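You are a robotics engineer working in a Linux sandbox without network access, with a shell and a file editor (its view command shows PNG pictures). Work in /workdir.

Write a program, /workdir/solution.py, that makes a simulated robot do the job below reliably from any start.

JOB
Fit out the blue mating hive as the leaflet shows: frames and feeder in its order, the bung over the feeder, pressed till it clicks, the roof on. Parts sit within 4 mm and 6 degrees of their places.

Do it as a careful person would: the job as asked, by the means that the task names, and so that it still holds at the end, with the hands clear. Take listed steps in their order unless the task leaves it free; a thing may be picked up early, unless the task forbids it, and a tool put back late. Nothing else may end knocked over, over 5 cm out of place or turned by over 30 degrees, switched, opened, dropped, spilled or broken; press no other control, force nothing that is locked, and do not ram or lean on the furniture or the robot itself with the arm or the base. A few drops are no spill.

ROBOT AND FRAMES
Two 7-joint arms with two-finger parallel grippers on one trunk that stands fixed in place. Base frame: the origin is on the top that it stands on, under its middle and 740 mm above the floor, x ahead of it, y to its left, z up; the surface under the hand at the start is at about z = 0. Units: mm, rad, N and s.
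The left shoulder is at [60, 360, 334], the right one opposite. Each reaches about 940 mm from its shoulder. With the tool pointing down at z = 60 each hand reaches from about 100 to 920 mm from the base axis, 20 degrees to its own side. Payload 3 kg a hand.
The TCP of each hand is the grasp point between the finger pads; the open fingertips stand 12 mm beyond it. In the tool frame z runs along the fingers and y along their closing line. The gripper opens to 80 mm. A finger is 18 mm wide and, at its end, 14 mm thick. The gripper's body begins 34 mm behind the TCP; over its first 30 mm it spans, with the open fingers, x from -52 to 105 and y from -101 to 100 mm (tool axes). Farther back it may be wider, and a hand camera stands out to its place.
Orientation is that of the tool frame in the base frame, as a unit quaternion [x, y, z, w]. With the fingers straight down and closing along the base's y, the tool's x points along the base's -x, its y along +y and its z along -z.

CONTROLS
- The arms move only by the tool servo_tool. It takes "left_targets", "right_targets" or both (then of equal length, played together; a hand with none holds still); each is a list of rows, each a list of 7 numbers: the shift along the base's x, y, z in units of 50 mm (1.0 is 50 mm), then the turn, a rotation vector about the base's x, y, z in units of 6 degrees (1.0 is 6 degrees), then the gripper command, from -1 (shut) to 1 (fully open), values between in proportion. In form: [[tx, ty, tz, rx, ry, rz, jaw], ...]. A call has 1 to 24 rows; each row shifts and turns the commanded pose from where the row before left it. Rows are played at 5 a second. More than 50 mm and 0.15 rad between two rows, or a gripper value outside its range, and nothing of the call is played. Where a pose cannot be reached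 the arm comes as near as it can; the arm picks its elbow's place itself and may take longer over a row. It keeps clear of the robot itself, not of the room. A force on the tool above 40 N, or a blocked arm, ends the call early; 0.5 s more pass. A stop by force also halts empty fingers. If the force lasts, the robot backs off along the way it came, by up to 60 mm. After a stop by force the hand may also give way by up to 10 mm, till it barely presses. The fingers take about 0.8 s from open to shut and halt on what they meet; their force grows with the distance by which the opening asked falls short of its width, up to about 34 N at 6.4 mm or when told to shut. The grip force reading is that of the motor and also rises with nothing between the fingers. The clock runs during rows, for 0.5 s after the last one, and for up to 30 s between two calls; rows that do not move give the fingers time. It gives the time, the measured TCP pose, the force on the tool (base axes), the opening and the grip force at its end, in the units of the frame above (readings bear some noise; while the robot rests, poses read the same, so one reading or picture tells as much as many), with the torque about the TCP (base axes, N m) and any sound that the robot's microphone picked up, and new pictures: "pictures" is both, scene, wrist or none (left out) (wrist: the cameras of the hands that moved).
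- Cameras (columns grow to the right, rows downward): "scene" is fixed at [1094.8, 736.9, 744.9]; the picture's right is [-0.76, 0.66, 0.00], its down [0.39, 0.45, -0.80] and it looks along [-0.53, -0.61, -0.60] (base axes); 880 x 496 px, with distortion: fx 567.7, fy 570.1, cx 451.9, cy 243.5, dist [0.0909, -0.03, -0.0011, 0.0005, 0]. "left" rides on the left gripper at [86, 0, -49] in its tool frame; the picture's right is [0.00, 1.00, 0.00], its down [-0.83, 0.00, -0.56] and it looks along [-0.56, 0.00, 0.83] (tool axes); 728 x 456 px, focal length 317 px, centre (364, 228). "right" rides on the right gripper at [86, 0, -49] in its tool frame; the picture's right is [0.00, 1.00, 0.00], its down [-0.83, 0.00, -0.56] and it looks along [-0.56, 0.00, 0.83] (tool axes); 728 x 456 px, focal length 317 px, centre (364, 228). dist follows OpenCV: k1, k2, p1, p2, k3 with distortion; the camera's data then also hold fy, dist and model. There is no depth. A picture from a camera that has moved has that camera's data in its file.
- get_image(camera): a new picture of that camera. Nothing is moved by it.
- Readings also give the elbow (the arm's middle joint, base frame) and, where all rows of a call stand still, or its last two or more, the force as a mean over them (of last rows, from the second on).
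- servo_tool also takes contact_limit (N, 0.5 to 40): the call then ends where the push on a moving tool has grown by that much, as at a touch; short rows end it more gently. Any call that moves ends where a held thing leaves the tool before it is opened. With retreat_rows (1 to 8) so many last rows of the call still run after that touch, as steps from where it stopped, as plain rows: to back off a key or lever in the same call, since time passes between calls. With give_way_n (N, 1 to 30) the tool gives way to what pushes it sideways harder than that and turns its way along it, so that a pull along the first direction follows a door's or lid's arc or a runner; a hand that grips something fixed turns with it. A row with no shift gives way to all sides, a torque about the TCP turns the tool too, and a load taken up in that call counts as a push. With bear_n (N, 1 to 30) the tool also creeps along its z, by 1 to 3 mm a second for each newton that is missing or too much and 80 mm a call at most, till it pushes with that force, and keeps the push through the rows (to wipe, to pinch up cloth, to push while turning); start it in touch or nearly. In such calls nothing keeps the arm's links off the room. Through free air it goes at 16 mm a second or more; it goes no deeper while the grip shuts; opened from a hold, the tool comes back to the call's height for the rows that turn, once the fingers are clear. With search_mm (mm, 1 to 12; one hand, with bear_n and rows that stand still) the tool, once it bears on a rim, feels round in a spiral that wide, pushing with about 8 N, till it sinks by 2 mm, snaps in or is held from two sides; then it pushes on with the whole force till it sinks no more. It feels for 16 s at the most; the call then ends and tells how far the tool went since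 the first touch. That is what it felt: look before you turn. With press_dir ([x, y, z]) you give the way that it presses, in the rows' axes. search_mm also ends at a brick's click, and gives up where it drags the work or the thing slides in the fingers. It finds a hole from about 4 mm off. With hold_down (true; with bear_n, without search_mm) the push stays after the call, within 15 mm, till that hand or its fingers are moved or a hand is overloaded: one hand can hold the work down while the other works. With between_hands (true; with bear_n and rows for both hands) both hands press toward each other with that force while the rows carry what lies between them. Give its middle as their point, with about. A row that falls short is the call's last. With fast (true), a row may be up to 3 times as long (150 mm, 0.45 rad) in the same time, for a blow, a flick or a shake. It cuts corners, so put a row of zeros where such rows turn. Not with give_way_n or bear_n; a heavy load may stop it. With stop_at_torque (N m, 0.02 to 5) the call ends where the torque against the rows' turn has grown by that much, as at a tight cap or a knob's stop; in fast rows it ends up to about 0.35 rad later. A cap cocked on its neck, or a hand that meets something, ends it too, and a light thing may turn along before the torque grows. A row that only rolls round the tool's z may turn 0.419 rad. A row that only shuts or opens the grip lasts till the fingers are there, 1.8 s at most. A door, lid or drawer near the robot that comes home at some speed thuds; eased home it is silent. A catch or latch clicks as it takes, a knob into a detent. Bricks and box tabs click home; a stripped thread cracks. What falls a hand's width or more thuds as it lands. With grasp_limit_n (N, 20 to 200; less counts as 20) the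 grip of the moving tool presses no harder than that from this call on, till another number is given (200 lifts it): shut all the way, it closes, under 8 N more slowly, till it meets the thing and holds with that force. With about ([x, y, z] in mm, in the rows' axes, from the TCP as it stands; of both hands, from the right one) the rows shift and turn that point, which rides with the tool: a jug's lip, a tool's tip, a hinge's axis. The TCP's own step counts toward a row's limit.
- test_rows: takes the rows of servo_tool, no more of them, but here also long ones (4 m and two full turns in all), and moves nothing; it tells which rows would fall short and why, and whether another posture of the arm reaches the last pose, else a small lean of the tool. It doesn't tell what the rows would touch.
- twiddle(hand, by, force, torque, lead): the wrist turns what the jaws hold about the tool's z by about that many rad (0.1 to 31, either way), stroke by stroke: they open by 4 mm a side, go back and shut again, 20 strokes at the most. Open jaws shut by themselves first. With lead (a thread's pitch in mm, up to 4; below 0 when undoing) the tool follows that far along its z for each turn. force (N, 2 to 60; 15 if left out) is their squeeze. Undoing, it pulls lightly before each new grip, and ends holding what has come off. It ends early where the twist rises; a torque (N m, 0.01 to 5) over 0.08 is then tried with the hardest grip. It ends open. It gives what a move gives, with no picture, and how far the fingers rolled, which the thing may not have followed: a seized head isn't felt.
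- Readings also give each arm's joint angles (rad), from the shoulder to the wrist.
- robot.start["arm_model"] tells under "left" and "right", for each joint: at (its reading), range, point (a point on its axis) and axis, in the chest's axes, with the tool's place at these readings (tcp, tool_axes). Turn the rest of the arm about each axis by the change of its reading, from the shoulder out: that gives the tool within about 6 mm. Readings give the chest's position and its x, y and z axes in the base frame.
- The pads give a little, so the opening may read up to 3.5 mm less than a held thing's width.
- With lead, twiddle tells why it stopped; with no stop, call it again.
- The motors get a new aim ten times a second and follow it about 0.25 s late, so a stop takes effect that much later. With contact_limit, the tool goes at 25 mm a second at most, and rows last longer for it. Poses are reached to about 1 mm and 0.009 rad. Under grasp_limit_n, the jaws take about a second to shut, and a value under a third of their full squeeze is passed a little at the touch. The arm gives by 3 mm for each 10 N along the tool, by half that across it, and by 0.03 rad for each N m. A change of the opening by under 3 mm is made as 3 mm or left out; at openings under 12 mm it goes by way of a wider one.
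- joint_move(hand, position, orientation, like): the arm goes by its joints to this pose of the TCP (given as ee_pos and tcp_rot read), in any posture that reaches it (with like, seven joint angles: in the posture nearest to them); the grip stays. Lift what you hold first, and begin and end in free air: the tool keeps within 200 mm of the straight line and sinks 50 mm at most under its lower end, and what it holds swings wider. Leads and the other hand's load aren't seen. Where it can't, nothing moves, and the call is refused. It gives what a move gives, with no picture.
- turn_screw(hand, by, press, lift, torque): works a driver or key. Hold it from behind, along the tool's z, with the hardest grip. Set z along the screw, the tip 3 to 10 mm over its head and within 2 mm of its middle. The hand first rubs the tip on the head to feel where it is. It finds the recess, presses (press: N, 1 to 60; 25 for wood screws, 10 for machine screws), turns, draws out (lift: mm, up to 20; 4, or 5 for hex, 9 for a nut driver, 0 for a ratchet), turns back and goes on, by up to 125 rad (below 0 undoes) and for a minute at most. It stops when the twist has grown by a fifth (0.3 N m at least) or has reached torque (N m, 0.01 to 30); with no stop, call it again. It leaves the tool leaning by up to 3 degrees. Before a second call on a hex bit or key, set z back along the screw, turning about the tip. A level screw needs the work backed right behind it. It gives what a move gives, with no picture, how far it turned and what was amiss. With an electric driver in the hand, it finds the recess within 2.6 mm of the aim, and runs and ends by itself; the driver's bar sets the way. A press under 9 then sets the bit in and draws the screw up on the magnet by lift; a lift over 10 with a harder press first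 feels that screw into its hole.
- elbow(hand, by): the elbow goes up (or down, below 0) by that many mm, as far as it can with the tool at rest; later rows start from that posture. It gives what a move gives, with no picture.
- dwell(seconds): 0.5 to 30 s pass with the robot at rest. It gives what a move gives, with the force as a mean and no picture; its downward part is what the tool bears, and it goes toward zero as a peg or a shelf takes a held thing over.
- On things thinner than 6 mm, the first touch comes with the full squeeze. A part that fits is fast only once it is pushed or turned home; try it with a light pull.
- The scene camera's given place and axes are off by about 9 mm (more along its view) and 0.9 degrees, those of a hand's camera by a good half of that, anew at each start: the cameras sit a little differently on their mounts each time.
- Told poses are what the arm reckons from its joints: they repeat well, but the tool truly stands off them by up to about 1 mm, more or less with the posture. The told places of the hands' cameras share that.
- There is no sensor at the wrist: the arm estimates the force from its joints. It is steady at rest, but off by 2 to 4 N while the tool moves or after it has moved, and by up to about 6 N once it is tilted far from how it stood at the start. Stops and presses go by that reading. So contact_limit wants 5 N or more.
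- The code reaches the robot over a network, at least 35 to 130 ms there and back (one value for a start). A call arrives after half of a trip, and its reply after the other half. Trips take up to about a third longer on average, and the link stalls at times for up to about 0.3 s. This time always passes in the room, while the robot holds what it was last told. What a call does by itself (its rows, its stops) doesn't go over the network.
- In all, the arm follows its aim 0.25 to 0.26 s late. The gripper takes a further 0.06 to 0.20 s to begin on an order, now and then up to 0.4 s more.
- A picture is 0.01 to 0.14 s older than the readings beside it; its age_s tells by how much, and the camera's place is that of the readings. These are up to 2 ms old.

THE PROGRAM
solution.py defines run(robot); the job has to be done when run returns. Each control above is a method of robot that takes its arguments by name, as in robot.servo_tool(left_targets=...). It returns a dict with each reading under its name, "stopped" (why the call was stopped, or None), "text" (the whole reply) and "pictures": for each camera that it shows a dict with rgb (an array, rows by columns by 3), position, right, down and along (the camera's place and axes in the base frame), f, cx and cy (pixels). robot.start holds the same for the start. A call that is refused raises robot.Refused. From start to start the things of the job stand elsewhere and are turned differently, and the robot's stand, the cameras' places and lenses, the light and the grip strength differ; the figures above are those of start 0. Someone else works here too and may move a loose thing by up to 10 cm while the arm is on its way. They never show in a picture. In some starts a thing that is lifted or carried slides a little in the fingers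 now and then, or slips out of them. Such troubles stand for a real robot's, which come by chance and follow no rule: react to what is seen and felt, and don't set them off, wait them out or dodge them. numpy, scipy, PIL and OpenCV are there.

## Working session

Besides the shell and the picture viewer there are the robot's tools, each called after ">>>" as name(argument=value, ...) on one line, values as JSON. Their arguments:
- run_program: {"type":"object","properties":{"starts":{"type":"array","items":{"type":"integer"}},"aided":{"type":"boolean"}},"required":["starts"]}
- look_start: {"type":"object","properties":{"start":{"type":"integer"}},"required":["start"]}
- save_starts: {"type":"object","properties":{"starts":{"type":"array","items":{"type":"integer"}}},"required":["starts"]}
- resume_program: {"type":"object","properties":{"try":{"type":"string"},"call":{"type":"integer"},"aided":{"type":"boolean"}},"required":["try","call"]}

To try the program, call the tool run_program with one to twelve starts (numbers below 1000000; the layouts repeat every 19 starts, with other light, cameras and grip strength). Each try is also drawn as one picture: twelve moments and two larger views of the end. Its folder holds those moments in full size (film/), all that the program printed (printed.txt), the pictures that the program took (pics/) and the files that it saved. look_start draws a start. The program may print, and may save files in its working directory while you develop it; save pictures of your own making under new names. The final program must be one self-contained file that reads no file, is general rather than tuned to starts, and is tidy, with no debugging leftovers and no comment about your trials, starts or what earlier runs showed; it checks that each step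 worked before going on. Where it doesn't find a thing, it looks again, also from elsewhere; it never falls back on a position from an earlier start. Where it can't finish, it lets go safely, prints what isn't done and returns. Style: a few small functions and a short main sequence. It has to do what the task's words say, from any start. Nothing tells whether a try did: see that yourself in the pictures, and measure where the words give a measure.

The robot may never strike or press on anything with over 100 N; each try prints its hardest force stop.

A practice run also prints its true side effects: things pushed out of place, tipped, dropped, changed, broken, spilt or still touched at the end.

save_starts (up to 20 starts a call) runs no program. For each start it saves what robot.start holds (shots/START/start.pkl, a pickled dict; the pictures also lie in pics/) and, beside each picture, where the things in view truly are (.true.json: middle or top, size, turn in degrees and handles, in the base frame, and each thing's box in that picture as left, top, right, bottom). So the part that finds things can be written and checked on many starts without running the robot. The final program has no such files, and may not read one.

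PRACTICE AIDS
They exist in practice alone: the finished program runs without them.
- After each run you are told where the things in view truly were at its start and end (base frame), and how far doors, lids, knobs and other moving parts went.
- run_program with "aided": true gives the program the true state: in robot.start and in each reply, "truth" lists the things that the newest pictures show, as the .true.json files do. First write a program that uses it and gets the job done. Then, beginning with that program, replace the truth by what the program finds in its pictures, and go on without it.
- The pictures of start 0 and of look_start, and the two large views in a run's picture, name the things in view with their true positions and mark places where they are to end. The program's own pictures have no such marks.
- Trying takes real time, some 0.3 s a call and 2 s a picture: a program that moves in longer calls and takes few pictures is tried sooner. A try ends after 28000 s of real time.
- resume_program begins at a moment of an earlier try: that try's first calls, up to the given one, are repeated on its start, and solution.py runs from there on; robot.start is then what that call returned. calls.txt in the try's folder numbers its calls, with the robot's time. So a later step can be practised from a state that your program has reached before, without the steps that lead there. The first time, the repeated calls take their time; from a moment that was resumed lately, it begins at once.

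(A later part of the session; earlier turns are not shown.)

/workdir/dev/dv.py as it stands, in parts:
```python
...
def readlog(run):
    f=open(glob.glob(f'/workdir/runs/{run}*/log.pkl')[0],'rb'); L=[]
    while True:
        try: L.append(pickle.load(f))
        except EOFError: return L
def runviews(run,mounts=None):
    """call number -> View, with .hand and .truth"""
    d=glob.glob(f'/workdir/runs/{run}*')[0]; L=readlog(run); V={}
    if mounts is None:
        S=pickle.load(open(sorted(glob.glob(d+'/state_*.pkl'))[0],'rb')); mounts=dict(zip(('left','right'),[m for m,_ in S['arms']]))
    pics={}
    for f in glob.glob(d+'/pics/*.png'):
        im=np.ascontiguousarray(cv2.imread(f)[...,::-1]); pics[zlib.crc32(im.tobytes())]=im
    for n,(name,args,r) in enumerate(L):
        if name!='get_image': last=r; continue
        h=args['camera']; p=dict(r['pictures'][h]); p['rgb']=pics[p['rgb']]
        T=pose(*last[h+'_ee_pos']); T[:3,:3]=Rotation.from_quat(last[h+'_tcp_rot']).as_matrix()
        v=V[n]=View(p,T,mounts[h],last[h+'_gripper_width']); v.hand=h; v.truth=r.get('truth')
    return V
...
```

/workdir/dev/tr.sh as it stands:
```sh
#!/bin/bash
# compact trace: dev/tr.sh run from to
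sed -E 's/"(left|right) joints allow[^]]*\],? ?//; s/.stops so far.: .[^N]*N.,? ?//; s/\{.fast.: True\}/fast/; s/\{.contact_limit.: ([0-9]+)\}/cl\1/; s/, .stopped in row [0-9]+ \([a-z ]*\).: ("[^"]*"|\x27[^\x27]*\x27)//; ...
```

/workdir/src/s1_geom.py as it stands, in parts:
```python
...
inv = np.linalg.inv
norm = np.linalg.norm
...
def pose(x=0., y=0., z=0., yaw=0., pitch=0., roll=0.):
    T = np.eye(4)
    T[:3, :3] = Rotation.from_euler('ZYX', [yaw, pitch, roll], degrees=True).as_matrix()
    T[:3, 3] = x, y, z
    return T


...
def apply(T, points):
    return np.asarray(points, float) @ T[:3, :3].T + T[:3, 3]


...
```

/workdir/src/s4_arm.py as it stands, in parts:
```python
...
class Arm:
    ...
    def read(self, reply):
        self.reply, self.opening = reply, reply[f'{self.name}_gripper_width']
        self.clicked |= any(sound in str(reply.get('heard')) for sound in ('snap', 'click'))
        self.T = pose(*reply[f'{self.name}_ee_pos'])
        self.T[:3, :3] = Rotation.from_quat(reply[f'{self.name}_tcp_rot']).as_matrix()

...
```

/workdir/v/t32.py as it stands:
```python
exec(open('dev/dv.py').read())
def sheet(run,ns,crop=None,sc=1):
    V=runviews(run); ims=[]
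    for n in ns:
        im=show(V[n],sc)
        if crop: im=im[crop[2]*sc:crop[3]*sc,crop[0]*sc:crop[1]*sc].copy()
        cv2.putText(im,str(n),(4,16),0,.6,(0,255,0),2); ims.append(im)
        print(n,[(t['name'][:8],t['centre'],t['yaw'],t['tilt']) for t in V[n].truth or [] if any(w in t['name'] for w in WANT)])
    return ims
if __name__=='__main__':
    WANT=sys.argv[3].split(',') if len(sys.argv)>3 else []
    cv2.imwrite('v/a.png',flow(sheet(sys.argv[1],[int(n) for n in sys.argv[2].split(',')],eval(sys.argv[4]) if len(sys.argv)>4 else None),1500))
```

```bash
cd /workdir && cat runs/009_start34/printed.txt; grep -n "===" runs/009_start34/trace.txt; ls runs/009_start34; W=170 dev/tr.sh 009_start34 20 140 | grep -v "^    line_up\|^    rel"
```

```text
Trying again, as the entrance block cannot be taken.
Trying again, as something is in the way of the entrance block.
0@251 Trying again, as the entrance block cannot be taken.
Trying again, as the entrance block cannot be taken.
Trying again, as the entrance block cannot be taken.
Trying again, as the entrance block cannot be taken.
Trying again, as the entrance block cannot be taken.
1@284 Stopped, as the entrance block would not go into its place. Not fitted: entrance block, yellow frame, brown frame, brown frame, yellow frame, yellow frame, frame feeder, crown board, queen cage, bung, roof
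51:=== 0 floor slide from call 33
190:=== 1 entrance block from call 131
calls.txt
film
film.png
log.pkl
pics
printed.txt
solution.py
state_0_33.pkl
state_1_131.pkl
trace.txt
#20 t45 survey>calibrate>travel l11 fast [240.8 239.6 315.6 29.7 0.3 -0.1] F [-1 -0.9 -1.2] w 80 
#21 survey>calibrate PIC left
#22 t49 survey>calibrate>travel l14 fast [326 282.6 335.8 -60.3 24.9 0] F [0.5 0.8 -0.8] w 80 
#23 survey>calibrate PIC left
#24 t52 survey>calibrate>travel l14 fast [421.5 343.3 305.7 -150.7 -5 -0.3] F [-1.3 -1.6 -0.7] w 80 
#25 survey>calibrate PIC left
 put calibrate hive body [322.8 287.3 0 -18.2 0 0] mark 0.00
 put find stand [549.2 -49.1 -0.2 -3.1 -0.2 -0.1] mark 0.91
 put find frame feeder [384.8 581.1 116.2 94 -0.4 0] mark 0.90
 put find floor slide [586.5 129.3 10.6 -1 -0.3 -0.4] mark 0.96
 put find entrance block [672.5 332.4 10.1 7.8 0.1 -0.1] mark 0.74
 put find yellow frame [379.1 660.2 116.8 94 -0.8 -0.1] mark 0.93
 put find brown frame [392.3 461.4 116 94 -0.5 0.1] mark 0.91
 put find brown frame [382.1 620.4 116.7 94 -0.6 0.1] mark 0.91
#26 t64 survey>find>look_down>travel l19 fast [417.8 507.9 279.2 -0.3 29.7 0.2] F [0.7 -0.8 -1.1] w 80 
#27 survey>find>look_down PIC left
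 put find yellow frame [390.3 501.6 116.9 94 -0.4 0] mark 0.92
#28 t66 survey>find>look_down>travel l6 fast [415.9 548.7 278.8 0.3 30.2 0] F [1.3 -1.2 -1.3] w 80 
#29 survey>find>look_down PIC left
 put find yellow frame [387.6 541.5 116.9 94 -0.4 0] mark 0.90
 put find crown board [544.1 635.6 9.9 93.9 0.1 0] mark 0.85
 put find queen cage [650.5 -33 11.1 175 0.5 -0.3] mark 0.87
#30 t72 survey>find>look_down>travel l14 fast [526.4 -39.6 279.1 0.1 30 0] F [-0.7 -0.5 -1.4] w 80 
#31 survey>find>look_down PIC left
#32 t74 survey>find><genexpr>>look_down>travel l9 fast [561.3 157.5 388.7 0.1 29.9 0] F [-0.1 -1 -0.8] w 80 
#33 survey>find><genexpr>>look_down PIC left
 put find bung [500 -44.9 21.3 0.2 0 0] mark 0.79
 put find roof [524.3 -256.3 10.9 119.3 -0.1 0] mark 0.97
=== 0 floor slide from call 33
#34 t78 clear_front>look_down>travel l7 fast [473.1 144.5 368.4 -0.3 30.2 0] F [1.2 -0.3 -2.3] w 80 
#35 clear_front>look_down PIC left
#36 t80 clear_front>look_down>travel l9 fast [472.3 414.5 368.9 0.1 29.9 0] F [-1.2 -0.2 -1.4] w 80 
#37 clear_front>look_down PIC left
#38 t85 clear_front>shift>take>use>park>travel l9 fast [319.5 600 430.3 -2.5 0.1 0] F [0.4 0.3 -1] w 80 
#39 t90 clear_front>shift>take>travel r20 fast [344 352 187.5 -18.2 -0.1 -0.2] F [-2 1.3 0.5] w 50 
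#40 clear_front>shift>take PIC right
 put take hive body [322.1 287.5 0.3 -18.2 0.2 -0.1] mark 0.96
#41 t91 clear_front>shift>take>move r2 [344.3 352.2 163.4 -18.2 0.3 -0.1] F [-2.1 0.3 0.1] w 50 
#42 t93 clear_front>shift>take>feel r8 cl9 [343.3 352.2 127.9 -18.2 0.3 -0.1] F [-1.3 1.1 0.4] w 50 
#43 t95 clear_front>shift>take>fingers r1 [343.3 352.3 128.3 -18.2 0.3 -0.1] F [-1.7 1.1 0.3] w 20 
#44 t96 clear_front>shift>take r3 [343.3 352.4 152 -18.2 0.2 0.3] F [-0.6 1.1 -9.3] w 20 
#45 t101 clear_front>shift>set_down>travel r19 [305.8 250.2 153.4 90 0.2 -0.5] F [-1.4 0.8 -9.1] w 20 
#46 t103 clear_front>shift>set_down>feel r11 cl7 [307 251.2 128.3 89.8 0.2 -0.3] F [-1 -0.6 -5] w 20 
#47 t105 clear_front>shift>set_down>let_go>release>fingers r1 [307.8 251.1 126.8 89.8 0.2 -0.2] F [-1.8 0 1.1] w 50 
#48 t106 clear_front>shift>set_down>let_go>move r4 [307.5 250.9 197.3 89.8 0.1 -0.2] F [0.3 0.7 0.5] w 50 
#49 t110 clear_front>refresh>look_down>use>park>travel r18 fast [320.7 -600.4 429.3 2.3 -0.1 0.2] F [-1 1.5 -1.4] w 50 
#50 t113 clear_front>refresh>look_down>travel l11 fast [400.3 258.3 338.2 0.2 30.1 -0.1] F [0.4 0.5 -1.8] w 80 
#51 clear_front>refresh>look_down PIC left
 put refresh hive body [375 251.3 0 89.9 0 0] mark 0.99
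#52 t116 clear_front>refresh>look_down>travel l11 fast [568.5 643 338.8 -0.1 29.8 0] F [-0.7 0.6 -1.5] w 80 
#53 clear_front>refresh>look_down PIC left
 put refresh crown board [544 635.4 10 94 0 0] mark 0.98
#54 t119 clear_front>shift>take>travel l12 fast [675.7 311.8 87 -82 15.2 -0.1] F [0.3 0.3 -0.1] w 31.6 
#55 clear_front>shift>take PIC left
#56 t123 clear_front>shift>take>find><genexpr>>look_down>travel l12 fast [699.1 339.3 299.4 -0.5 29.8 0] F [0.4 -0.4 -1.9] w 80 
#57 clear_front>shift>take>find><genexpr>>look_down PIC left
 put find entrance block [672.6 332.7 10.2 7.2 0.2 0.1] mark 0.76
#58 t127 clear_front>shift>take>travel l12 fast [676.1 312 86.3 -82.6 15.2 -0.3] F [-0.4 -1 -1.2] w 32 
#59 clear_front>shift>take PIC left
#60 t131 clear_front>shift>take>find><genexpr>>look_down>travel l12 fast [698.5 339.8 299.1 0.1 30 0.3] F [-1.6 0.2 -0.8] w 80 
#61 clear_front>shift>take>find><genexpr>>look_down PIC left
#62 t133 clear_front>shift>take>find>look_down>travel l6 fast [700.6 339.6 278.9 -0.3 29.8 -0.1] F [-0.1 -0.9 -0.5] w 80 
#63 clear_front>shift>take>find>look_down PIC left
 put find entrance block [672.5 333.4 10.5 6.9 0.2 0.2] mark 0.89
#64 t138 clear_front>shift>take>travel l12 fast [675.8 312 87.3 -83.1 15.1 -0.5] F [-0.7 -0.7 -1] w 31.8 
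#65 clear_front>shift>take PIC left
#66 t142 clear_front>shift>take>find><genexpr>>look_down>travel l13 fast [699 340.1 298.6 -0.1 30.3 0.2] F [-1.6 -0.1 -1.9] w 80 
#67 clear_front>shift>take>find><genexpr>>look_down PIC left
 put find entrance block [673.1 332.6 10.3 7.1 0.2 0.2] mark 0.77
#68 t145 refresh>look_down>travel l10 fast [399.9 258.4 338.5 0.2 30 -0.1] F [-0.7 -1.1 -1.3] w 80 
#69 refresh>look_down PIC left
 put refresh hive body [375.1 251.5 0 89.8 0 0] mark 0.99
#70 t147 find><genexpr>>look_down>travel l9 fast [612 136.9 298.7 0.2 30 -0.1] F [-0.5 0 0] w 80 
#71 find><genexpr>>look_down PIC left
#72 t150 find>look_down>travel l6 fast [615.3 136.7 279 -0.3 30 -0.1] F [-1.2 -0.7 -1.1] w 80 
#73 find>look_down PIC left
 put find floor slide [586.8 129.8 10.8 -1 0.1 -0.1] mark 0.74
#74 t153 clear_front>refresh>look_down>travel l13 fast [568 641.7 338.9 0.1 30 0.3] F [-1.3 0 -1.2] w 80 
#75 clear_front>refresh>look_down PIC left
 put refresh crown board [543.7 635.4 10 94 0 0] mark 0.97
#76 t157 clear_front>shift>take>travel l13 fast [676.4 311.3 87.2 -83 15.2 -0.5] F [-0.3 0.6 -2] w 32.4 
#77 clear_front>shift>take PIC left
 put take entrance block [673.5 339.8 10.1 8.6 0.3 0.2] mark 0.50
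#78 t158 clear_front>shift>take>move l2 [677.2 319.8 61.1 -81.5 14.9 -0.1] F [-0.1 -1.6 -2.7] w 32.4 
#79 t160 clear_front>shift>take>feel l7 cl9 [676.6 319.4 39 -81.6 15.2 -0.5] F [-1.3 -0.7 -1.8] w 32.4 {'stopped': "r6 TOUCH"}
#80 t162 clear_front>shift>take>move l3 [676.6 319.1 89.5 -81.5 15.2 -0.3] F [-0.5 -0.4 -2.1] w 32.4 
#81 t165 refresh>look_down>travel l12 fast [399.3 258.4 338.3 0 30.3 -0.1] F [0.5 -0.2 -2] w 79.6 
#82 refresh>look_down PIC left
 put refresh hive body [374.9 251.5 0 89.9 0 0] mark 0.98
#83 t168 find><genexpr>>look_down>travel l9 fast [613.4 137.5 298.5 0.2 29.7 0.3] F [-0.6 -0.1 -0.8] w 79.6 
#84 find><genexpr>>look_down PIC left
#85 t170 find>look_down>travel l6 fast [615.6 135.4 279.6 -0.1 30 -0.3] F [-0.9 -1.4 -1.9] w 79.6 
#86 find>look_down PIC left
 put find floor slide [586.9 129.3 10.9 -0.9 0.1 -0.2] mark 0.72
#87 t174 clear_front>refresh>look_down>travel l13 fast [568.3 643.5 338.6 0 30 0.1] F [-0.2 -0.6 -1.3] w 79.6 
#88 clear_front>refresh>look_down PIC left
 put refresh crown board [543.7 635.3 10 94 0 0] mark 0.98
#89 t177 clear_front>shift>take>travel l12 fast [676.8 318.2 86.2 -81.4 15.3 -0.4] F [-0.3 0.3 -0.5] w 32.4 
#90 clear_front>shift>take PIC left
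 put take entrance block [673.9 334.1 9.8 11.2 0.5 0.3] mark 0.51
#91 t179 clear_front>shift>take>move l2 [678.3 313.9 60.9 -78.8 15.4 -0.5] F [0.4 0.2 -1.4] w 32.4 
#92 t181 clear_front>shift>take>feel l7 cl9 [677.7 312.9 26.8 -78.9 15.4 -0.5] F [1 0.5 -1] w 32.4 
#93 t182 clear_front>shift>take>fingers l1 [677.8 313 26.8 -79 15.5 -0.4] F [1.1 0.5 -1.1] w 11 
#94 t183 clear_front>shift>take l3 [677.7 312.9 50.2 -79 15.3 -0.4] F [0.5 0.2 -2.6] w 11 
#95 t186 clear_front>shift>set_down>travel l15 [571.2 550.8 60.4 -0.1 15.4 0.1] F [0.5 0.1 -1.5] w 11 
#96 t188 clear_front>shift>set_down>feel l11 cl7 [572 550.3 52.9 -0.3 15.1 -0.3] F [-0.2 0.7 -1.3] w 11 {'stopped': "r6 TOUCH"}
#97 t189 clear_front>shift>set_down>let_go>release>fingers l1 [571.3 551.1 53.7 -0.1 15.1 -0.3] F [-0.1 0.9 -1] w 32 
#98 t191 clear_front>shift>set_down>let_go>move l4 [573.7 550.5 122.8 -0.3 15.1 -0.3] F [0 -0.6 -1.5] w 32 
#99 t196 make_ready>shift>take>travel l13 fast [586.8 94.3 86 -90.7 -0.1 0.2] F [0.9 -0.9 -1.4] w 32 
#100 make_ready>shift>take PIC left
 put take floor slide [586.9 129.2 10.5 -1 -0.2 -0.1] mark 0.77
#101 t198 make_ready>shift>take>move l2 [585.9 94.4 59.1 -91.1 0 -0.2] F [0.6 -0.4 -1.9] w 32 
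#102 t200 make_ready>shift>take>feel l7 cl9 [586.8 94.8 25.8 -91.1 -0.3 0.3] F [0.3 -1.2 -1.4] w 32 
#103 t201 make_ready>shift>take>fingers l1 [587 94.9 25.5 -90.6 -0.3 0.2] F [-0.2 -1.1 -1.1] w 12 
#104 t202 make_ready>shift>take l3 [586.5 94.4 49.4 -90.6 -0.4 0.2] F [0.2 -1.2 -2.6] w 12 
#105 t204 make_ready>shift>set_down>travel l7 [587.2 140.4 50.3 -90.2 -0.1 0.1] F [0 -0.5 -2.1] w 12 
#106 t207 make_ready>shift>set_down>feel l11 cl7 [588 140 25.5 -90.2 -0.2 0.1] F [-1.1 -0.5 0.8] w 12 
#107 t208 make_ready>shift>set_down>let_go>release>fingers l1 [587.9 140.4 23.5 -90.2 -0.2 0.1] F [-0.9 -1.4 -1.9] w 32 
#108 t209 make_ready>shift>set_down>let_go>move l4 [587.4 140.2 93.1 -90.2 -0.2 0.1] F [-0.9 -1 -2] w 32 
#109 t214 take>travel l21 fast [587.2 138.6 87.4 89.8 -20 -0.1] F [1.2 -0.7 -1] w 32 
#110 take PIC left
 put take floor slide [588 174.4 10.7 -0.2 0.2 -0.4] mark 0.92
#111 t215 take>move l2 [588.3 140.1 63.1 90.1 -19.6 0.2] F [0.1 -0.5 -1.3] w 32 
#112 t217 take>feel l8 cl9 [588 138.6 28.2 89.6 -19.8 0.2] F [0.2 -0.6 -1.9] w 32 
#113 t219 take>fingers l1 [588 138.6 28.2 89.5 -19.8 0] F [0.3 -0.6 -1.5] w 11.6 
#114 t220 take l3 [588.1 138.9 51.5 89.5 -19.7 0.3] F [0.3 -0.3 -2.9] w 11.6 
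#115 t226 insert>travel l24 [622.5 202.4 200.2 -60.9 -20 -0.1] F [0.7 -1 -2.1] w 11.6 
#116 t231 insert>travel l22 [649.4 251.2 38.7 -179.8 -20.2 -0.3] F [-0.6 -0.5 -1.1] w 11.6 
#117 insert>line_up PIC left
 line_up white 85/121 [613.6 251.2 20.9 90.1 -0.1 0] moved [-0.1 -0.1 -0.5 0 0.2 0]
 line_up blue 68/81 [374.7 252.5 0.3 89.9 0 0] moved [1 0.3 0.3 0 0 0]
 rel [-1 -239 20.5 0.2 -0.1 0]
 line_up white 105/122 [614 250.8 21.2 90.4 0.3 0.4] moved [-0.4 -0.5 -0.2 0.4 0.5 0.4]
 line_up blue 69/80 [374.7 252.5 0.3 89.8 -0.2 -0.1] moved [1 0.3 0.3 -0.1 -0.2 -0.1]
 rel [-0.5 -239.3 20.7 0.7 0.4 0.5]
#118 t232 insert>move l3 [627 250.8 39.9 179.5 -19.7 -0.6] F [0.7 -1.6 -0.7] w 11.6 
#119 insert>line_up PIC left
 line_up white 105/124 [591.9 251 22.1 89.7 -0.1 0] moved [0 -0.1 0 0 0 0]
 line_up blue 67/78 [374.6 251.7 0.3 89.6 -0.1 -0.1] moved [-0.7 0.1 0 0 0 -0.2]
 rel [0.8 -217.3 21.6 0.1 0.1 0]
 line_up white 106/123 [591.9 251 22.1 89.8 0 0] moved [0 -0.2 0 0 0 0.1]
 line_up blue 66/78 [374.6 251.6 0.4 89.3 -0.1 0] moved [-0.8 0 0.1 0 0.1 -0.5]
 rel [2 -217.3 21.5 0.5 0 0]
#120 t233 insert>move l2 [620.8 249.9 39.3 179.5 -19.7 -0.6] F [0.2 -1.6 -1.4] w 11.6 
#121 t235 insert>feel l8 cl9 [609.4 250.1 38.8 179.5 -19.7 -0.6] F [-0.1 -1.4 -1.7] w 11.6 
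#122 insert>line_up PIC left
 line_up white 106/120 [574.5 250.3 21.1 89.7 0 -0.1] moved [0 -0.3 0 0 0 0]
 line_up blue 72/85 [374.3 251.7 0.3 89.5 -0.1 -0.1] moved [-0.1 0.2 0 0 0 -0.1]
 rel [0.3 -200.2 20.6 0.2 0.1 0]
 line_up white 106/120 [574.6 250.3 21.1 89.7 0 -0.1] moved [0 -0.4 0.1 0 0.1 0]
 line_up blue 72/85 [374.4 251.6 0.2 89.4 -0.1 -0.1] moved [-0.1 0.2 -0.1 0 0 -0.2]
 rel [0.9 -200.3 20.6 0.4 0.1 0]
#123 t241 insert>feel l24 cl9 [515.5 250.4 39.2 179.2 -19.9 -0.9] F [0.1 -0.6 -3.2] w 11.6 
#124 t242 insert>feel l4 cl9 [500.1 250 39.3 179.1 -19.8 -0.9] F [0.7 -0.7 -2.6] w 11.6 
#125 t243 push_home>release>fingers l1 [500.2 250 39.3 179.1 -19.9 -0.9] F [0.6 -0.6 -1.6] w 31.6 
#126 t244 push_home>move l3 [531.4 250.7 39.1 179.3 -19.7 -0.1] F [0.5 0.1 -1.6] w 31.6 
#127 t245 push_home>fingers l1 [531.4 250.5 39.2 179.5 -19.7 0] F [0.4 0.2 -1.4] w 0 
#128 t248 push_home>feel l12 cl12 [511.2 250.7 40.2 179.6 -19.5 -0.2] F [4 0 -1] w 0 
#129 t249 push_home>move l2 [520 250.6 39.4 179.6 -19.7 -0.2] F [-1.3 -0.3 -1.2] w 0 
#130 t251 push_home>move l4 [519.7 250.6 99.7 179.6 -19.7 -0.2] F [-1.7 -0.6 -0.2] w 0 
#131 push_home>seated PIC left
 seated white 54/72 [453.7 250.9 21.4 90.3 -0.1 -0.2] moved [-0.1 -1.4 -0.3 -0.2 0 0.7]
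 seated blue 276/288 [374.4 251.7 0.1 89.7 -0.1 0] moved [0.1 -0.1 -0.1 0 0 0.1]
 rel [-0.4 -79.3 21.2 0.6 0 -0.2]
 seated white 33/77 [462.5 252.2 21.8 89.4 -0.3 -0.1] moved [1.3 1.8 0.1 -0.1 -0.2 -0.1]
 seated blue 267/284 [374.5 251.7 0.1 89.7 -0.1 0] moved [0.1 -0.1 -0.2 0 0 0.2]
 rel [0.9 -88.1 21.7 -0.2 -0.2 -0.1]
=== 1 entrance block from call 131
#132 t254 take>travel l10 fast [571.8 550.4 112.7 179.8 -28.1 0.2] F [-0.8 -0.4 -1.6] w 32 
#133 take PIC left
 put take entrance block [562.4 551.6 10.3 95.4 0 0.8] mark 0.94
#134 t260 refresh>look_down>travel l23 fast [398.8 258.1 339.8 -0.3 30 -0.2] F [-0.2 -0.4 -0.2] w 80 
#135 refresh>look_down PIC left
 put refresh hive body [375.1 251.5 0 89.8 0 0] mark 0.98
#136 t263 find><genexpr>>look_down>travel l11 fast [588.9 559.2 299 0 29.9 0] F [0 0 -1.8] w 80 
#137 find><genexpr>>look_down PIC left
 put find entrance block [562.6 551.9 10.5 95.5 0 0.2] mark 0.92
#138 t267 refresh>look_down>travel l11 fast [399.4 258.7 338.4 0 29.9 0] F [-0.2 -0.2 -1.7] w 80 
#139 refresh>look_down PIC left
 put refresh hive body [375.1 251.6 0 89.9 0 0] mark 0.99
#140 t270 find><genexpr>>look_down>travel l11 fast [589 558.3 298.7 0 29.9 0] F [-0.5 -0.1 -0.3] w 80 
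```

```bash
cd /workdir && export OMP_NUM_THREADS=1 && python3 v/t32.py 009_start34 55,57,88,90,133,137 entrance,crown
```

```text
55 [('entrance', [675.0, 328.0, 19.0], 7.0, 16), ('crown bo', [544.0, 636.0, 24.0], 94.0, 0)]
57 [('entrance', [675.0, 328.0, 19.0], 7.0, 16), ('crown bo', [544.0, 636.0, 24.0], 94.0, 0)]
88 [('entrance', [675.0, 329.0, 19.0], 4.0, 16), ('crown bo', [544.0, 636.0, 24.0], 94.0, 0)]
90 [('entrance', [675.0, 329.0, 19.0], 4.0, 16), ('crown bo', [544.0, 636.0, 24.0], 94.0, 0)]
133 [('entrance', [568.0, 553.0, 20.0], 96.0, 0), ('crown bo', [516.0, 708.0, 24.0], 96.0, 0)]
137 [('entrance', [568.0, 553.0, 20.0], 96.0, 0), ('crown bo', [516.0, 708.0, 24.0], 96.0, 0)]
```

View /workdir/v/a.png

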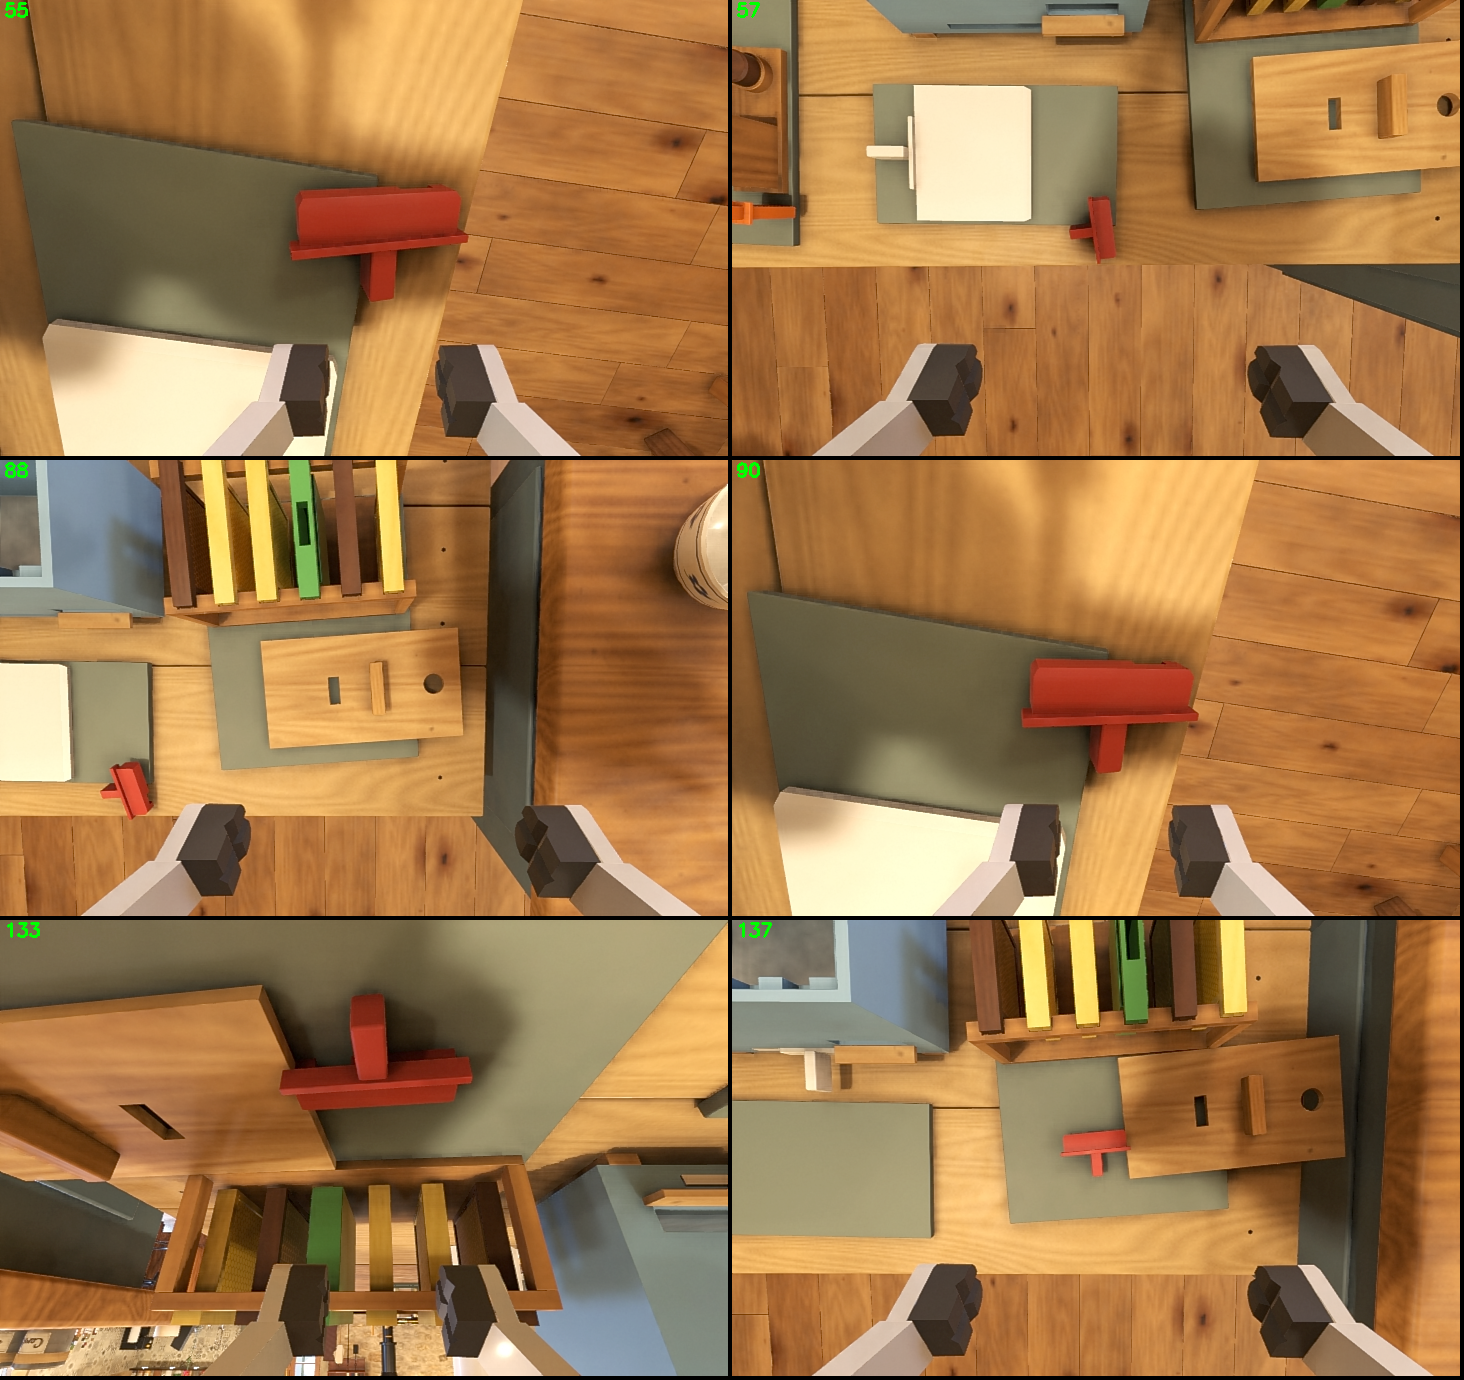

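```bash
cd /workdir && export OMP_NUM_THREADS=1 && ls runs/009_start34/film; python3 - <<'E'
exec(open('dev/dv.py').read())
L=readlog('009_start34')
for n in (95,96,97,98): print(n,L[n][2]['text'][:900]); print()
for n,(name,a,r) in enumerate(L):
    if r.get('truth'):
        print(n,[(t['name'][:8],t['centre'],t['yaw'],t['tilt']) for t in r['truth'] if 'crown' in t['name'] or 'entrance' in t['name']]) if 85<n<135 else 0
E
```

```text
00_0s.png
01_24s.png
02_43s.png
03_72s.png
04_90s.png
05_110s.png
06_127s.png
07_153s.png
08_183s.png
09_220s.png
10_244s.png
11_287s.png
95 time_s: 186.5
left_ee_pos: [571.2, 550.8, 60.4]
left_tcp_rot: [0.001, 0.991, 0.001, -0.134]
left_force: [0.5, 0.1, -1.5]
left_mean force: [0.39, 0.25, -1.65]
left_ft_torque: [-0.01, 0.11, 0.1]
left_gripper_width: 11.0
left_grip_force: 47.9
left_joint angles: [-0.431, 0.552, 0.096, 2.018, -0.19, 0.836, -0.199]
left_elbow: [277.0, 451.0, 560.1]
right_ee_pos: [320.4, -600.6, 429.2]
right_tcp_rot: [-0.02, 1.0, 0.002, 0.001]
right_force: [-2.7, 0.8, -0.1]
right_mean force: [-2.65, 0.78, -0.19]
right_ft_torque: [-0.02, -0.2, -0.04]
right_gripper_width: 50.0
right_grip_force: 0.0
right_joint angles: [-2.428, 1.321, 2.321, 2.339, -0.836, 1.878, 0.091]
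right_elbow: [-121.1, -597.1, 467.1]
left joints allow a turn about the tool's z of: [3.84, -2.967]
chest position: [0.0, 0.0, 333.9]
chest axes: [[1.0, 0.0, 0.0], [0.0, 1.0, 0.0], [0.0, 0.0, 1.0]]

96 time_s: 188.2
left_ee_pos: [572.0, 550.3, 52.9]
left_tcp_rot: [0.002, 0.991, -0.002, -0.131]
left_force: [-0.2, 0.7, -1.3]
left_ft_torque: [-0.11, 0.1, 0.11]
left_gripper_width: 11.0
left_grip_force: 48.0
left_joint angles: [-0.433, 0.567, 0.096, 2.016, -0.187, 0.819, -0.202]
left_elbow: [280.0, 453.2, 556.1]
right_ee_pos: [320.4, -600.6, 429.2]
right_tcp_rot: [-0.02, 1.0, 0.002, 0.001]
right_force: [-2.6, 0.8, -0.2]
right_ft_torque: [-0.02, -0.18, -0.03]
right_gripper_width: 50.0
right_grip_force: 0.1
right_joint angles: [-2.428, 1.321, 2.321, 2.339, -0.836, 1.878, 0.091]
right_elbow: [-121.1, -597.1, 467.1]
left joints allow a turn about the tool's z of: [3.84, -2.967]
chest position: [0.0, 0.0, 333.9]
chest axes: [[1.0, 0.0, 0.0], [0.0, 1.0, 0.0], [0.0, 0.0, 1.0]]
stopped in row 6 (left hand): the force on the tool changed by as much as was asked; the commanded pose now lies on the ro

97 time_s: 189.4
left_ee_pos: [571.3, 551.1, 53.7]
left_tcp_rot: [0.001, 0.991, -0.002, -0.131]
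left_force: [-0.1, 0.9, -1.0]
left_mean force: [-0.15, 0.83, -1.15]
left_ft_torque: [-0.16, 0.09, 0.09]
left_gripper_width: 32.0
left_grip_force: 0.1
left_joint angles: [-0.433, 0.564, 0.096, 2.019, -0.187, 0.82, -0.204]
left_elbow: [280.0, 453.0, 557.0]
right_ee_pos: [320.4, -600.6, 429.2]
right_tcp_rot: [-0.02, 1.0, 0.002, 0.001]
right_force: [-2.6, 0.8, -0.3]
right_mean force: [-2.64, 0.79, -0.25]
right_ft_torque: [-0.01, -0.2, -0.04]
right_gripper_width: 50.0
right_grip_force: 0.1
right_joint angles: [-2.428, 1.321, 2.321, 2.339, -0.836, 1.878, 0.091]
right_elbow: [-121.1, -597.1, 467.1]
left joints allow a turn about the tool's z of: [3.84, -2.967]
chest position: [0.0, 0.0, 333.9]
chest axes: [[1.0, 0.0, 0.0], [0.0, 1.0, 0.0], [0.0, 0.0, 1.0]]

98 time_s: 190.7
left_ee_pos: [573.7, 550.5, 122.8]
left_tcp_rot: [0.002, 0.991, -0.002, -0.131]
left_force: [0.0, -0.6, -1.5]
left_ft_torque: [-0.08, 0.11, 0.15]
left_gripper_width: 32.0
left_grip_force: 0.1
left_joint angles: [-0.438, 0.428, 0.108, 2.023, -0.155, 0.949, -0.229]
left_elbow: [250.0, 439.1, 588.1]
right_ee_pos: [320.4, -600.6, 429.2]
right_tcp_rot: [-0.02, 1.0, 0.002, 0.001]
right_force: [-2.6, 0.7, -0.2]
right_ft_torque: [-0.01, -0.2, -0.03]
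right_gripper_width: 50.0
right_grip_force: 0.0
right_joint angles: [-2.428, 1.321, 2.321, 2.339, -0.836, 1.878, 0.091]
right_elbow: [-121.1, -597.1, 467.1]
left joints allow a turn about the tool's z of: [3.84, -2.443]
chest position: [0.0, 0.0, 333.9]
chest axes: [[1.0, 0.0, 0.0], [0.0, 1.0, 0.0], [0.0, 0.0, 1.0]]

86 [('entrance', [675.0, 329.0, 19.0], 4.0, 16), ('crown bo', [544.0, 636.0, 24.0], 94.0, 0)]
87 [('entrance', [675.0, 329.0, 19.0], 4.0, 16), ('crown bo', [544.0, 636.0, 24.0], 94.0, 0)]
88 [('entrance', [675.0, 329.0, 19.0], 4.0, 16), ('crown bo', [544.0, 636.0, 24.0], 94.0, 0)]
89 [('entrance', [675.0, 329.0, 19.0], 4.0, 16), ('crown bo', [544.0, 636.0, 24.0], 94.0, 0)]
90 [('entrance', [675.0, 329.0, 19.0], 4.0, 16), ('crown bo', [544.0, 636.0, 24.0], 94.0, 0)]
91 [('entrance', [675.0, 329.0, 19.0], 4.0, 16), ('crown bo', [544.0, 636.0, 24.0], 94.0, 0)]
92 [('entrance', [675.0, 329.0, 19.0], 4.0, 16), ('crown bo', [544.0, 636.0, 24.0], 94.0, 0)]
93 [('entrance', [675.0, 329.0, 20.0], 11.0, 0), ('crown bo', [544.0, 636.0, 24.0], 94.0, 0)]
94 [('entrance', [675.0, 329.0, 44.0], 11.0, 0), ('crown bo', [544.0, 636.0, 24.0], 94.0, 0)]
95 [('entrance', [564.0, 551.0, 36.0], 90.0, 36), ('crown bo', [516.0, 709.0, 23.0], 96.0, 5)]
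96 [('entrance', [563.0, 550.0, 30.0], 90.0, 31), ('crown bo', [516.0, 708.0, 24.0], 96.0, 4)]
97 [('entrance', [568.0, 553.0, 20.0], 96.0, 0), ('crown bo', [516.0, 708.0, 24.0], 96.0, 1)]
98 [('entrance', [568.0, 553.0, 20.0], 96.0, 0), ('crown bo', [516.0, 708.0, 24.0], 96.0, 0)]
99 [('entrance', [568.0, 553.0, 20.0], 96.0, 0), ('crown bo', [516.0, 708.0, 24.0], 96.0, 0)]
100 [('entrance', [568.0, 553.0, 20.0], 96.0, 0), ('crown bo', [516.0, 708.0, 24.0], 96.0, 0)]
101 [('entrance', [568.0, 553.0, 20.0], 96.0, 0), ('crown bo', [516.0, 708.0, 24.0], 96.0, 0)]
102 [('entrance', [568.0, 553.0, 20.0], 96.0, 0), ('crown bo', [516.0, 708.0, 24.0], 96.0, 0)]
103 [('entrance', [568.0, 553.0, 20.0], 96.0, 0), ('crown bo', [516.0, 708.0, 24.0], 96.0, 0)]
104 [('entrance', [568.0, 553.0, 20.0], 96.0, 0), ('crown bo', [516.0, 708.0, 24.0], 96.0, 0)]
105 [('entrance', [568.0, 553.0, 20.0], 96.0, 0), ('crown bo', [516.0, 708.0, 24.0], 96.0, 0)]
106 [('entrance', [568.0, 553.0, 20.0], 96.0, 0), ('crown bo', [516.0, 708.0, 24.0], 96.0, 0)]
107 [('entrance', [568.0, 553.0, 20.0], 96.0, 0), ('crown bo', [516.0, 708.0, 24.0], 96.0, 0)]
108 [('entrance', [568.0, 553.0, 20.0], 96.0, 0), ('crown bo', [516.0, 708.0, 24.0], 96.0, 0)]
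109 [('entrance', [568.0, 553.0, 20.0], 96.0, 0), ('crown bo', [516.0, 708.0, 24.0], 96.0, 0)]
110 [('entrance', [568.0, 553.0, 20.0], 96.0, 0), ('crown bo', [516.0, 708.0, 24.0], 96.0, 0)]
111 [('entrance', [568.0, 553.0, 20.0], 96.0, 0), ('crown bo', [516.0, 708.0, 24.0], 96.0, 0)]
112 [('entrance', [568.0, 553.0, 20.0], 96.0, 0), ('crown bo', [516.0, 708.0, 24.0], 96.0, 0)]
113 [('entrance', [568.0, 553.0, 20.0], 96.0, 0), ('crown bo', [516.0, 708.0, 24.0], 96.0, 0)]
114 [('entrance', [568.0, 553.0, 20.0], 96.0, 0), ('crown bo', [516.0, 708.0, 24.0], 96.0, 0)]
115 [('entrance', [568.0, 553.0, 20.0], 96.0, 0), ('crown bo', [516.0, 708.0, 24.0], 96.0, 0)]
116 [('entrance', [568.0, 553.0, 20.0], 96.0, 0), ('crown bo', [516.0, 708.0, 24.0], 96.0, 0)]
117 [('entrance', [568.0, 553.0, 20.0], 96.0, 0), ('crown bo', [516.0, 708.0, 24.0], 96.0, 0)]
118 [('entrance', [568.0, 553.0, 20.0], 96.0, 0), ('crown bo', [516.0, 708.0, 24.0], 96.0, 0)]
119 [('entrance', [568.0, 553.0, 20.0], 96.0, 0), ('crown bo', [516.0, 708.0, 24.0], 96.0, 0)]
120 [('entrance', [568.0, 553.0, 20.0], 96.0, 0), ('crown bo', [516.0, 708.0, 24.0], 96.0, 0)]
121 [('entrance', [568.0, 553.0, 20.0], 96.0, 0), ('crown bo', [516.0, 708.0, 24.0], 96.0, 0)]
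122 [('entrance', [568.0, 553.0, 20.0], 96.0, 0), ('crown bo', [516.0, 708.0, 24.0], 96.0, 0)]
123 [('entrance', [568.0, 553.0, 20.0], 96.0, 0), ('crown bo', [516.0, 708.0, 24.0], 96.0, 0)]
124 [('entrance', [568.0, 553.0, 20.0], 96.0, 0), ('crown bo', [516.0, 708.0, 24.0], 96.0, 0)]
125 [('entrance', [568.0, 553.0, 20.0], 96.0, 0), ('crown bo', [516.0, 708.0, 24.0], 96.0, 0)]
126 [('entrance', [568.0, 553.0, 20.0], 96.0, 0), ('crown bo', [516.0, 708.0, 24.0], 96.0, 0)]
127 [('entrance', [568.0, 553.0, 20.0], 96.0, 0), ('crown bo', [516.0, 708.0, 24.0], 96.0, 0)]
128 [('entrance', [568.0, 553.0, 20.0], 96.0, 0), ('crown bo', [516.0, 708.0, 24.0], 96.0, 0)]
129 [('entrance', [568.0, 553.0, 20.0], 96.0, 0), ('crown bo', [516.0, 708.0, 24.0], 96.0, 0)]
130 [('entrance', [568.0, 553.0, 20.0], 96.0, 0), ('crown bo', [516.0, 708.0, 24.0], 96.0, 0)]
131 [('entrance', [568.0, 553.0, 20.0], 96.0, 0), ('crown bo', [516.0, 708.0, 24.0], 96.0, 0)]
132 [('entrance', [568.0, 553.0, 20.0], 96.0, 0), ('crown bo', [516.0, 708.0, 24.0], 96.0, 0)]
133 [('entrance', [568.0, 553.0, 20.0], 96.0, 0), ('crown bo', [516.0, 708.0, 24.0], 96.0, 0)]
134 [('entrance', [568.0, 553.0, 20.0], 96.0, 0), ('crown bo', [516.0, 708.0, 24.0], 96.0, 0)]
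```

View /workdir/runs/009_start34/film.png

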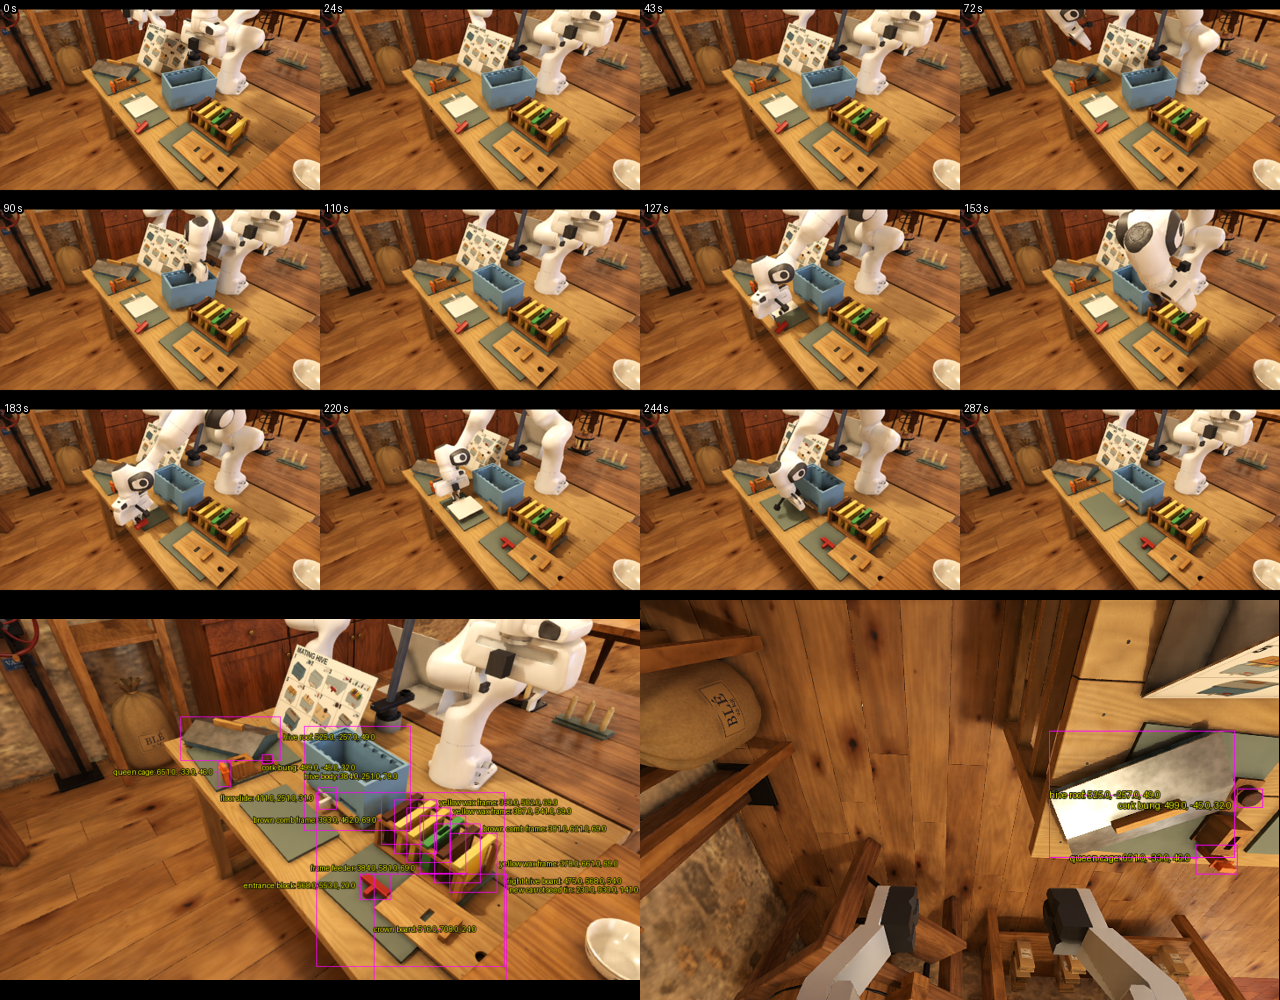

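```bash
cd /workdir && export OMP_NUM_THREADS=1 && cat > v/t40.py <<'E'
# in-hand changes from truth
exec(open('dev/dv.py').read())
import re
for d in sorted(glob.glob('runs/'+sys.argv[1]+'*')):
    run=d.split('/')[-1]; L=readlog(run); held={}
    for n,(name,a,r) in enumerate(L):
        if name!='servo_tool' or not r.get('truth'): continue
        for h in ('left','right'):
            if not a.get(h+'_targets'): continue
            T=pose(*r[h+'_ee_pos']); T[:3,:3]=Rotation.from_quat(r[h+'_tcp_rot']).as_matrix()
            if a[h+'_targets'][-1][-1]>-.99: held.pop(h,None); continue
            if h not in held:
                if r[h+'_gripper_width']<5: continue
                t=min([t for t in r['truth'] if any(w in t['name'] for w in ('slide','entrance','frame','crown','cage','bung','roof','body'))],key=lambda t:norm(np.array(t['centre'])-T[:3,3])-(60 if 'slide' in t['name'] and T[2,3]<45 else 0)*0)
                k=[i for i,u in enumerate(r['truth']) if u is t][0]
                held[h]=[t['name'],apply(inv(T),t['centre']),t['tilt'],n,t['centre']]; continue
            nm,loc,tilt,n0,c=held[h]
            cand=[t for t in r['truth'] if t['name']==nm]
            if not cand: continue
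            t=min(cand,key=lambda t:norm(apply(inv(T),t['centre'])-loc))
            l2=apply(inv(T),t['centre'])
            if norm(l2-loc)>2.6 or r[h+'_gripper_width']<5:
                print(run,n,f'(grip {n0})',nm,'moved',(l2-loc).round(0),'tilt',tilt,'->',t['tilt'],'w',r[h+'_gripper_width'],t['centre'],'rows',len(a[h+'_targets']),str(r['stopped'])[:40])
                if r[h+'_gripper_width']<5: held.pop(h); continue
            held[h]=[nm,l2,t['tilt'],n0,c]
E
python3 v/t40.py 00[5-9]
```

```text
Traceback (most recent call last):
  File "/workdir/v/t40.py", line 5, in <module>
    run=d.split('/')[-1]; L=readlog(run); held={}
                            ~~~~~~~^^^^^
  File "<string>", line 84, in readlog
IndexError: list index out of range
```

```bash
cd /workdir && export OMP_NUM_THREADS=1 && sed -i "s|for d in sorted(glob.glob('runs/'+sys.argv\[1\]+'\*')):|for d in sorted(os.path.dirname(f) for f in glob.glob('runs/'+sys.argv[1]+'*/log.pkl')):|" v/t40.py && sed -i "s|f=open(glob.glob(f'/workdir/runs/{run}\*/log.pkl')\[0\],'rb')|f=open(sorted(glob.glob(f'/workdir/runs/{run}*/log.pkl'),key=len)[0],'rb')|; s|d=glob.glob(f'/workdir/runs/{run}\*')\[0\]|d=sorted(glob.glob(f'/workdir/runs/{run}*'),key=len)[0]|g" dev/dv.py && python3 v/t40.py '00[5-9]'
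```

```text
007_start0 67 (grip 57) cork bung moved [ 0. -0. -3.] tilt 2 -> 0 w 32.6 [399.0, 91.0, 162.0] rows 5 None
007_start1 28 (grip 25) hive body moved [-3. -0. -0.] tilt 2 -> 5 w 19.9 [404.0, 118.0, 97.0] rows 11 stopped in row 6 (left hand): the force 
007_start1 75 (grip 66) floor slide moved [1. 0. 3.] tilt 1 -> 3 w 11.8 [487.0, 120.0, 48.0] rows 24 stopped in row 17 (left hand): the force
008_start18 95 (grip 93) entrance block moved [ 32. -77.  49.] tilt 0 -> 161 w 0.0 [537.0, 428.0, 18.0] rows 9 stopped in row 6 (left hand): the held t
009_start19 218 (grip 208) cork bung moved [-1. -0. -3.] tilt 0 -> 0 w 32.8 [400.0, 86.0, 162.0] rows 8 None
009_start20 35 (grip 33) entrance block moved [-30. -77.  33.] tilt 0 -> 0 w 0.0 [605.0, 342.0, 20.0] rows 9 stopped in row 6 (left hand): the held t
009_start20 119 (grip 117) brown comb frame moved [ 0. -1.  6.] tilt 3 -> 0 w 16.9 [384.0, 137.0, 223.0] rows 15 None
009_start20 133 (grip 132) brown comb frame moved [-1. -4. 23.] tilt 0 -> 4 w 0.0 [393.0, 590.0, 70.0] rows 3 stopped in row 3 (left hand): the held t
009_start20 181 (grip 174) yellow wax frame moved [-3. -1. -0.] tilt 1 -> 4 w 16.9 [382.0, 242.0, 109.0] rows 7 stopped in row 6 (left hand): the force 
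009_start20 268 (grip 266) hive roof moved [ 1. -2.  1.] tilt 0 -> 1 w 15.9 [382.0, 191.0, 243.0] rows 20 None
009_start23 95 (grip 94) brown comb frame moved [-0. -3.  0.] tilt 2 -> 5 w 17.3 [392.0, 425.0, 92.0] rows 5 None
009_start23 111 (grip 109) brown comb frame moved [ 1. -0.  7.] tilt 0 -> 0 w 17.0 [373.0, 218.0, 221.0] rows 16 None
009_start23 125 (grip 124) yellow wax frame moved [ 0. -3.  0.] tilt 1 -> 5 w 17.3 [391.0, 464.0, 93.0] rows 4 None
009_start23 157 (grip 155) frame feeder moved [0. 0. 5.] tilt 0 -> 0 w 17.0 [376.0, 326.0, 223.0] rows 13 None
009_start23 188 (grip 186) queen cage moved [-0.  0.  6.] tilt 0 -> 1 w 12.2 [373.0, 198.0, 224.0] rows 18 None
009_start31 73 (grip 71) entrance block moved [17. -1. 19.] tilt 0 -> 55 w 10.8 [534.0, 299.0, 35.0] rows 9 None
009_start31 75 (grip 71) entrance block moved [ 6.  0. -3.] tilt 55 -> 74 w 10.8 [525.0, 299.0, 36.0] rows 3 None
009_start31 77 (grip 71) entrance block moved [ 3.  0. -7.] tilt 74 -> 90 w 11.3 [518.0, 298.0, 34.0] rows 2 None
009_start34 95 (grip 93) entrance block moved [-14.  -0.  15.] tilt 0 -> 36 w 11.0 [564.0, 551.0, 36.0] rows 15 None
```

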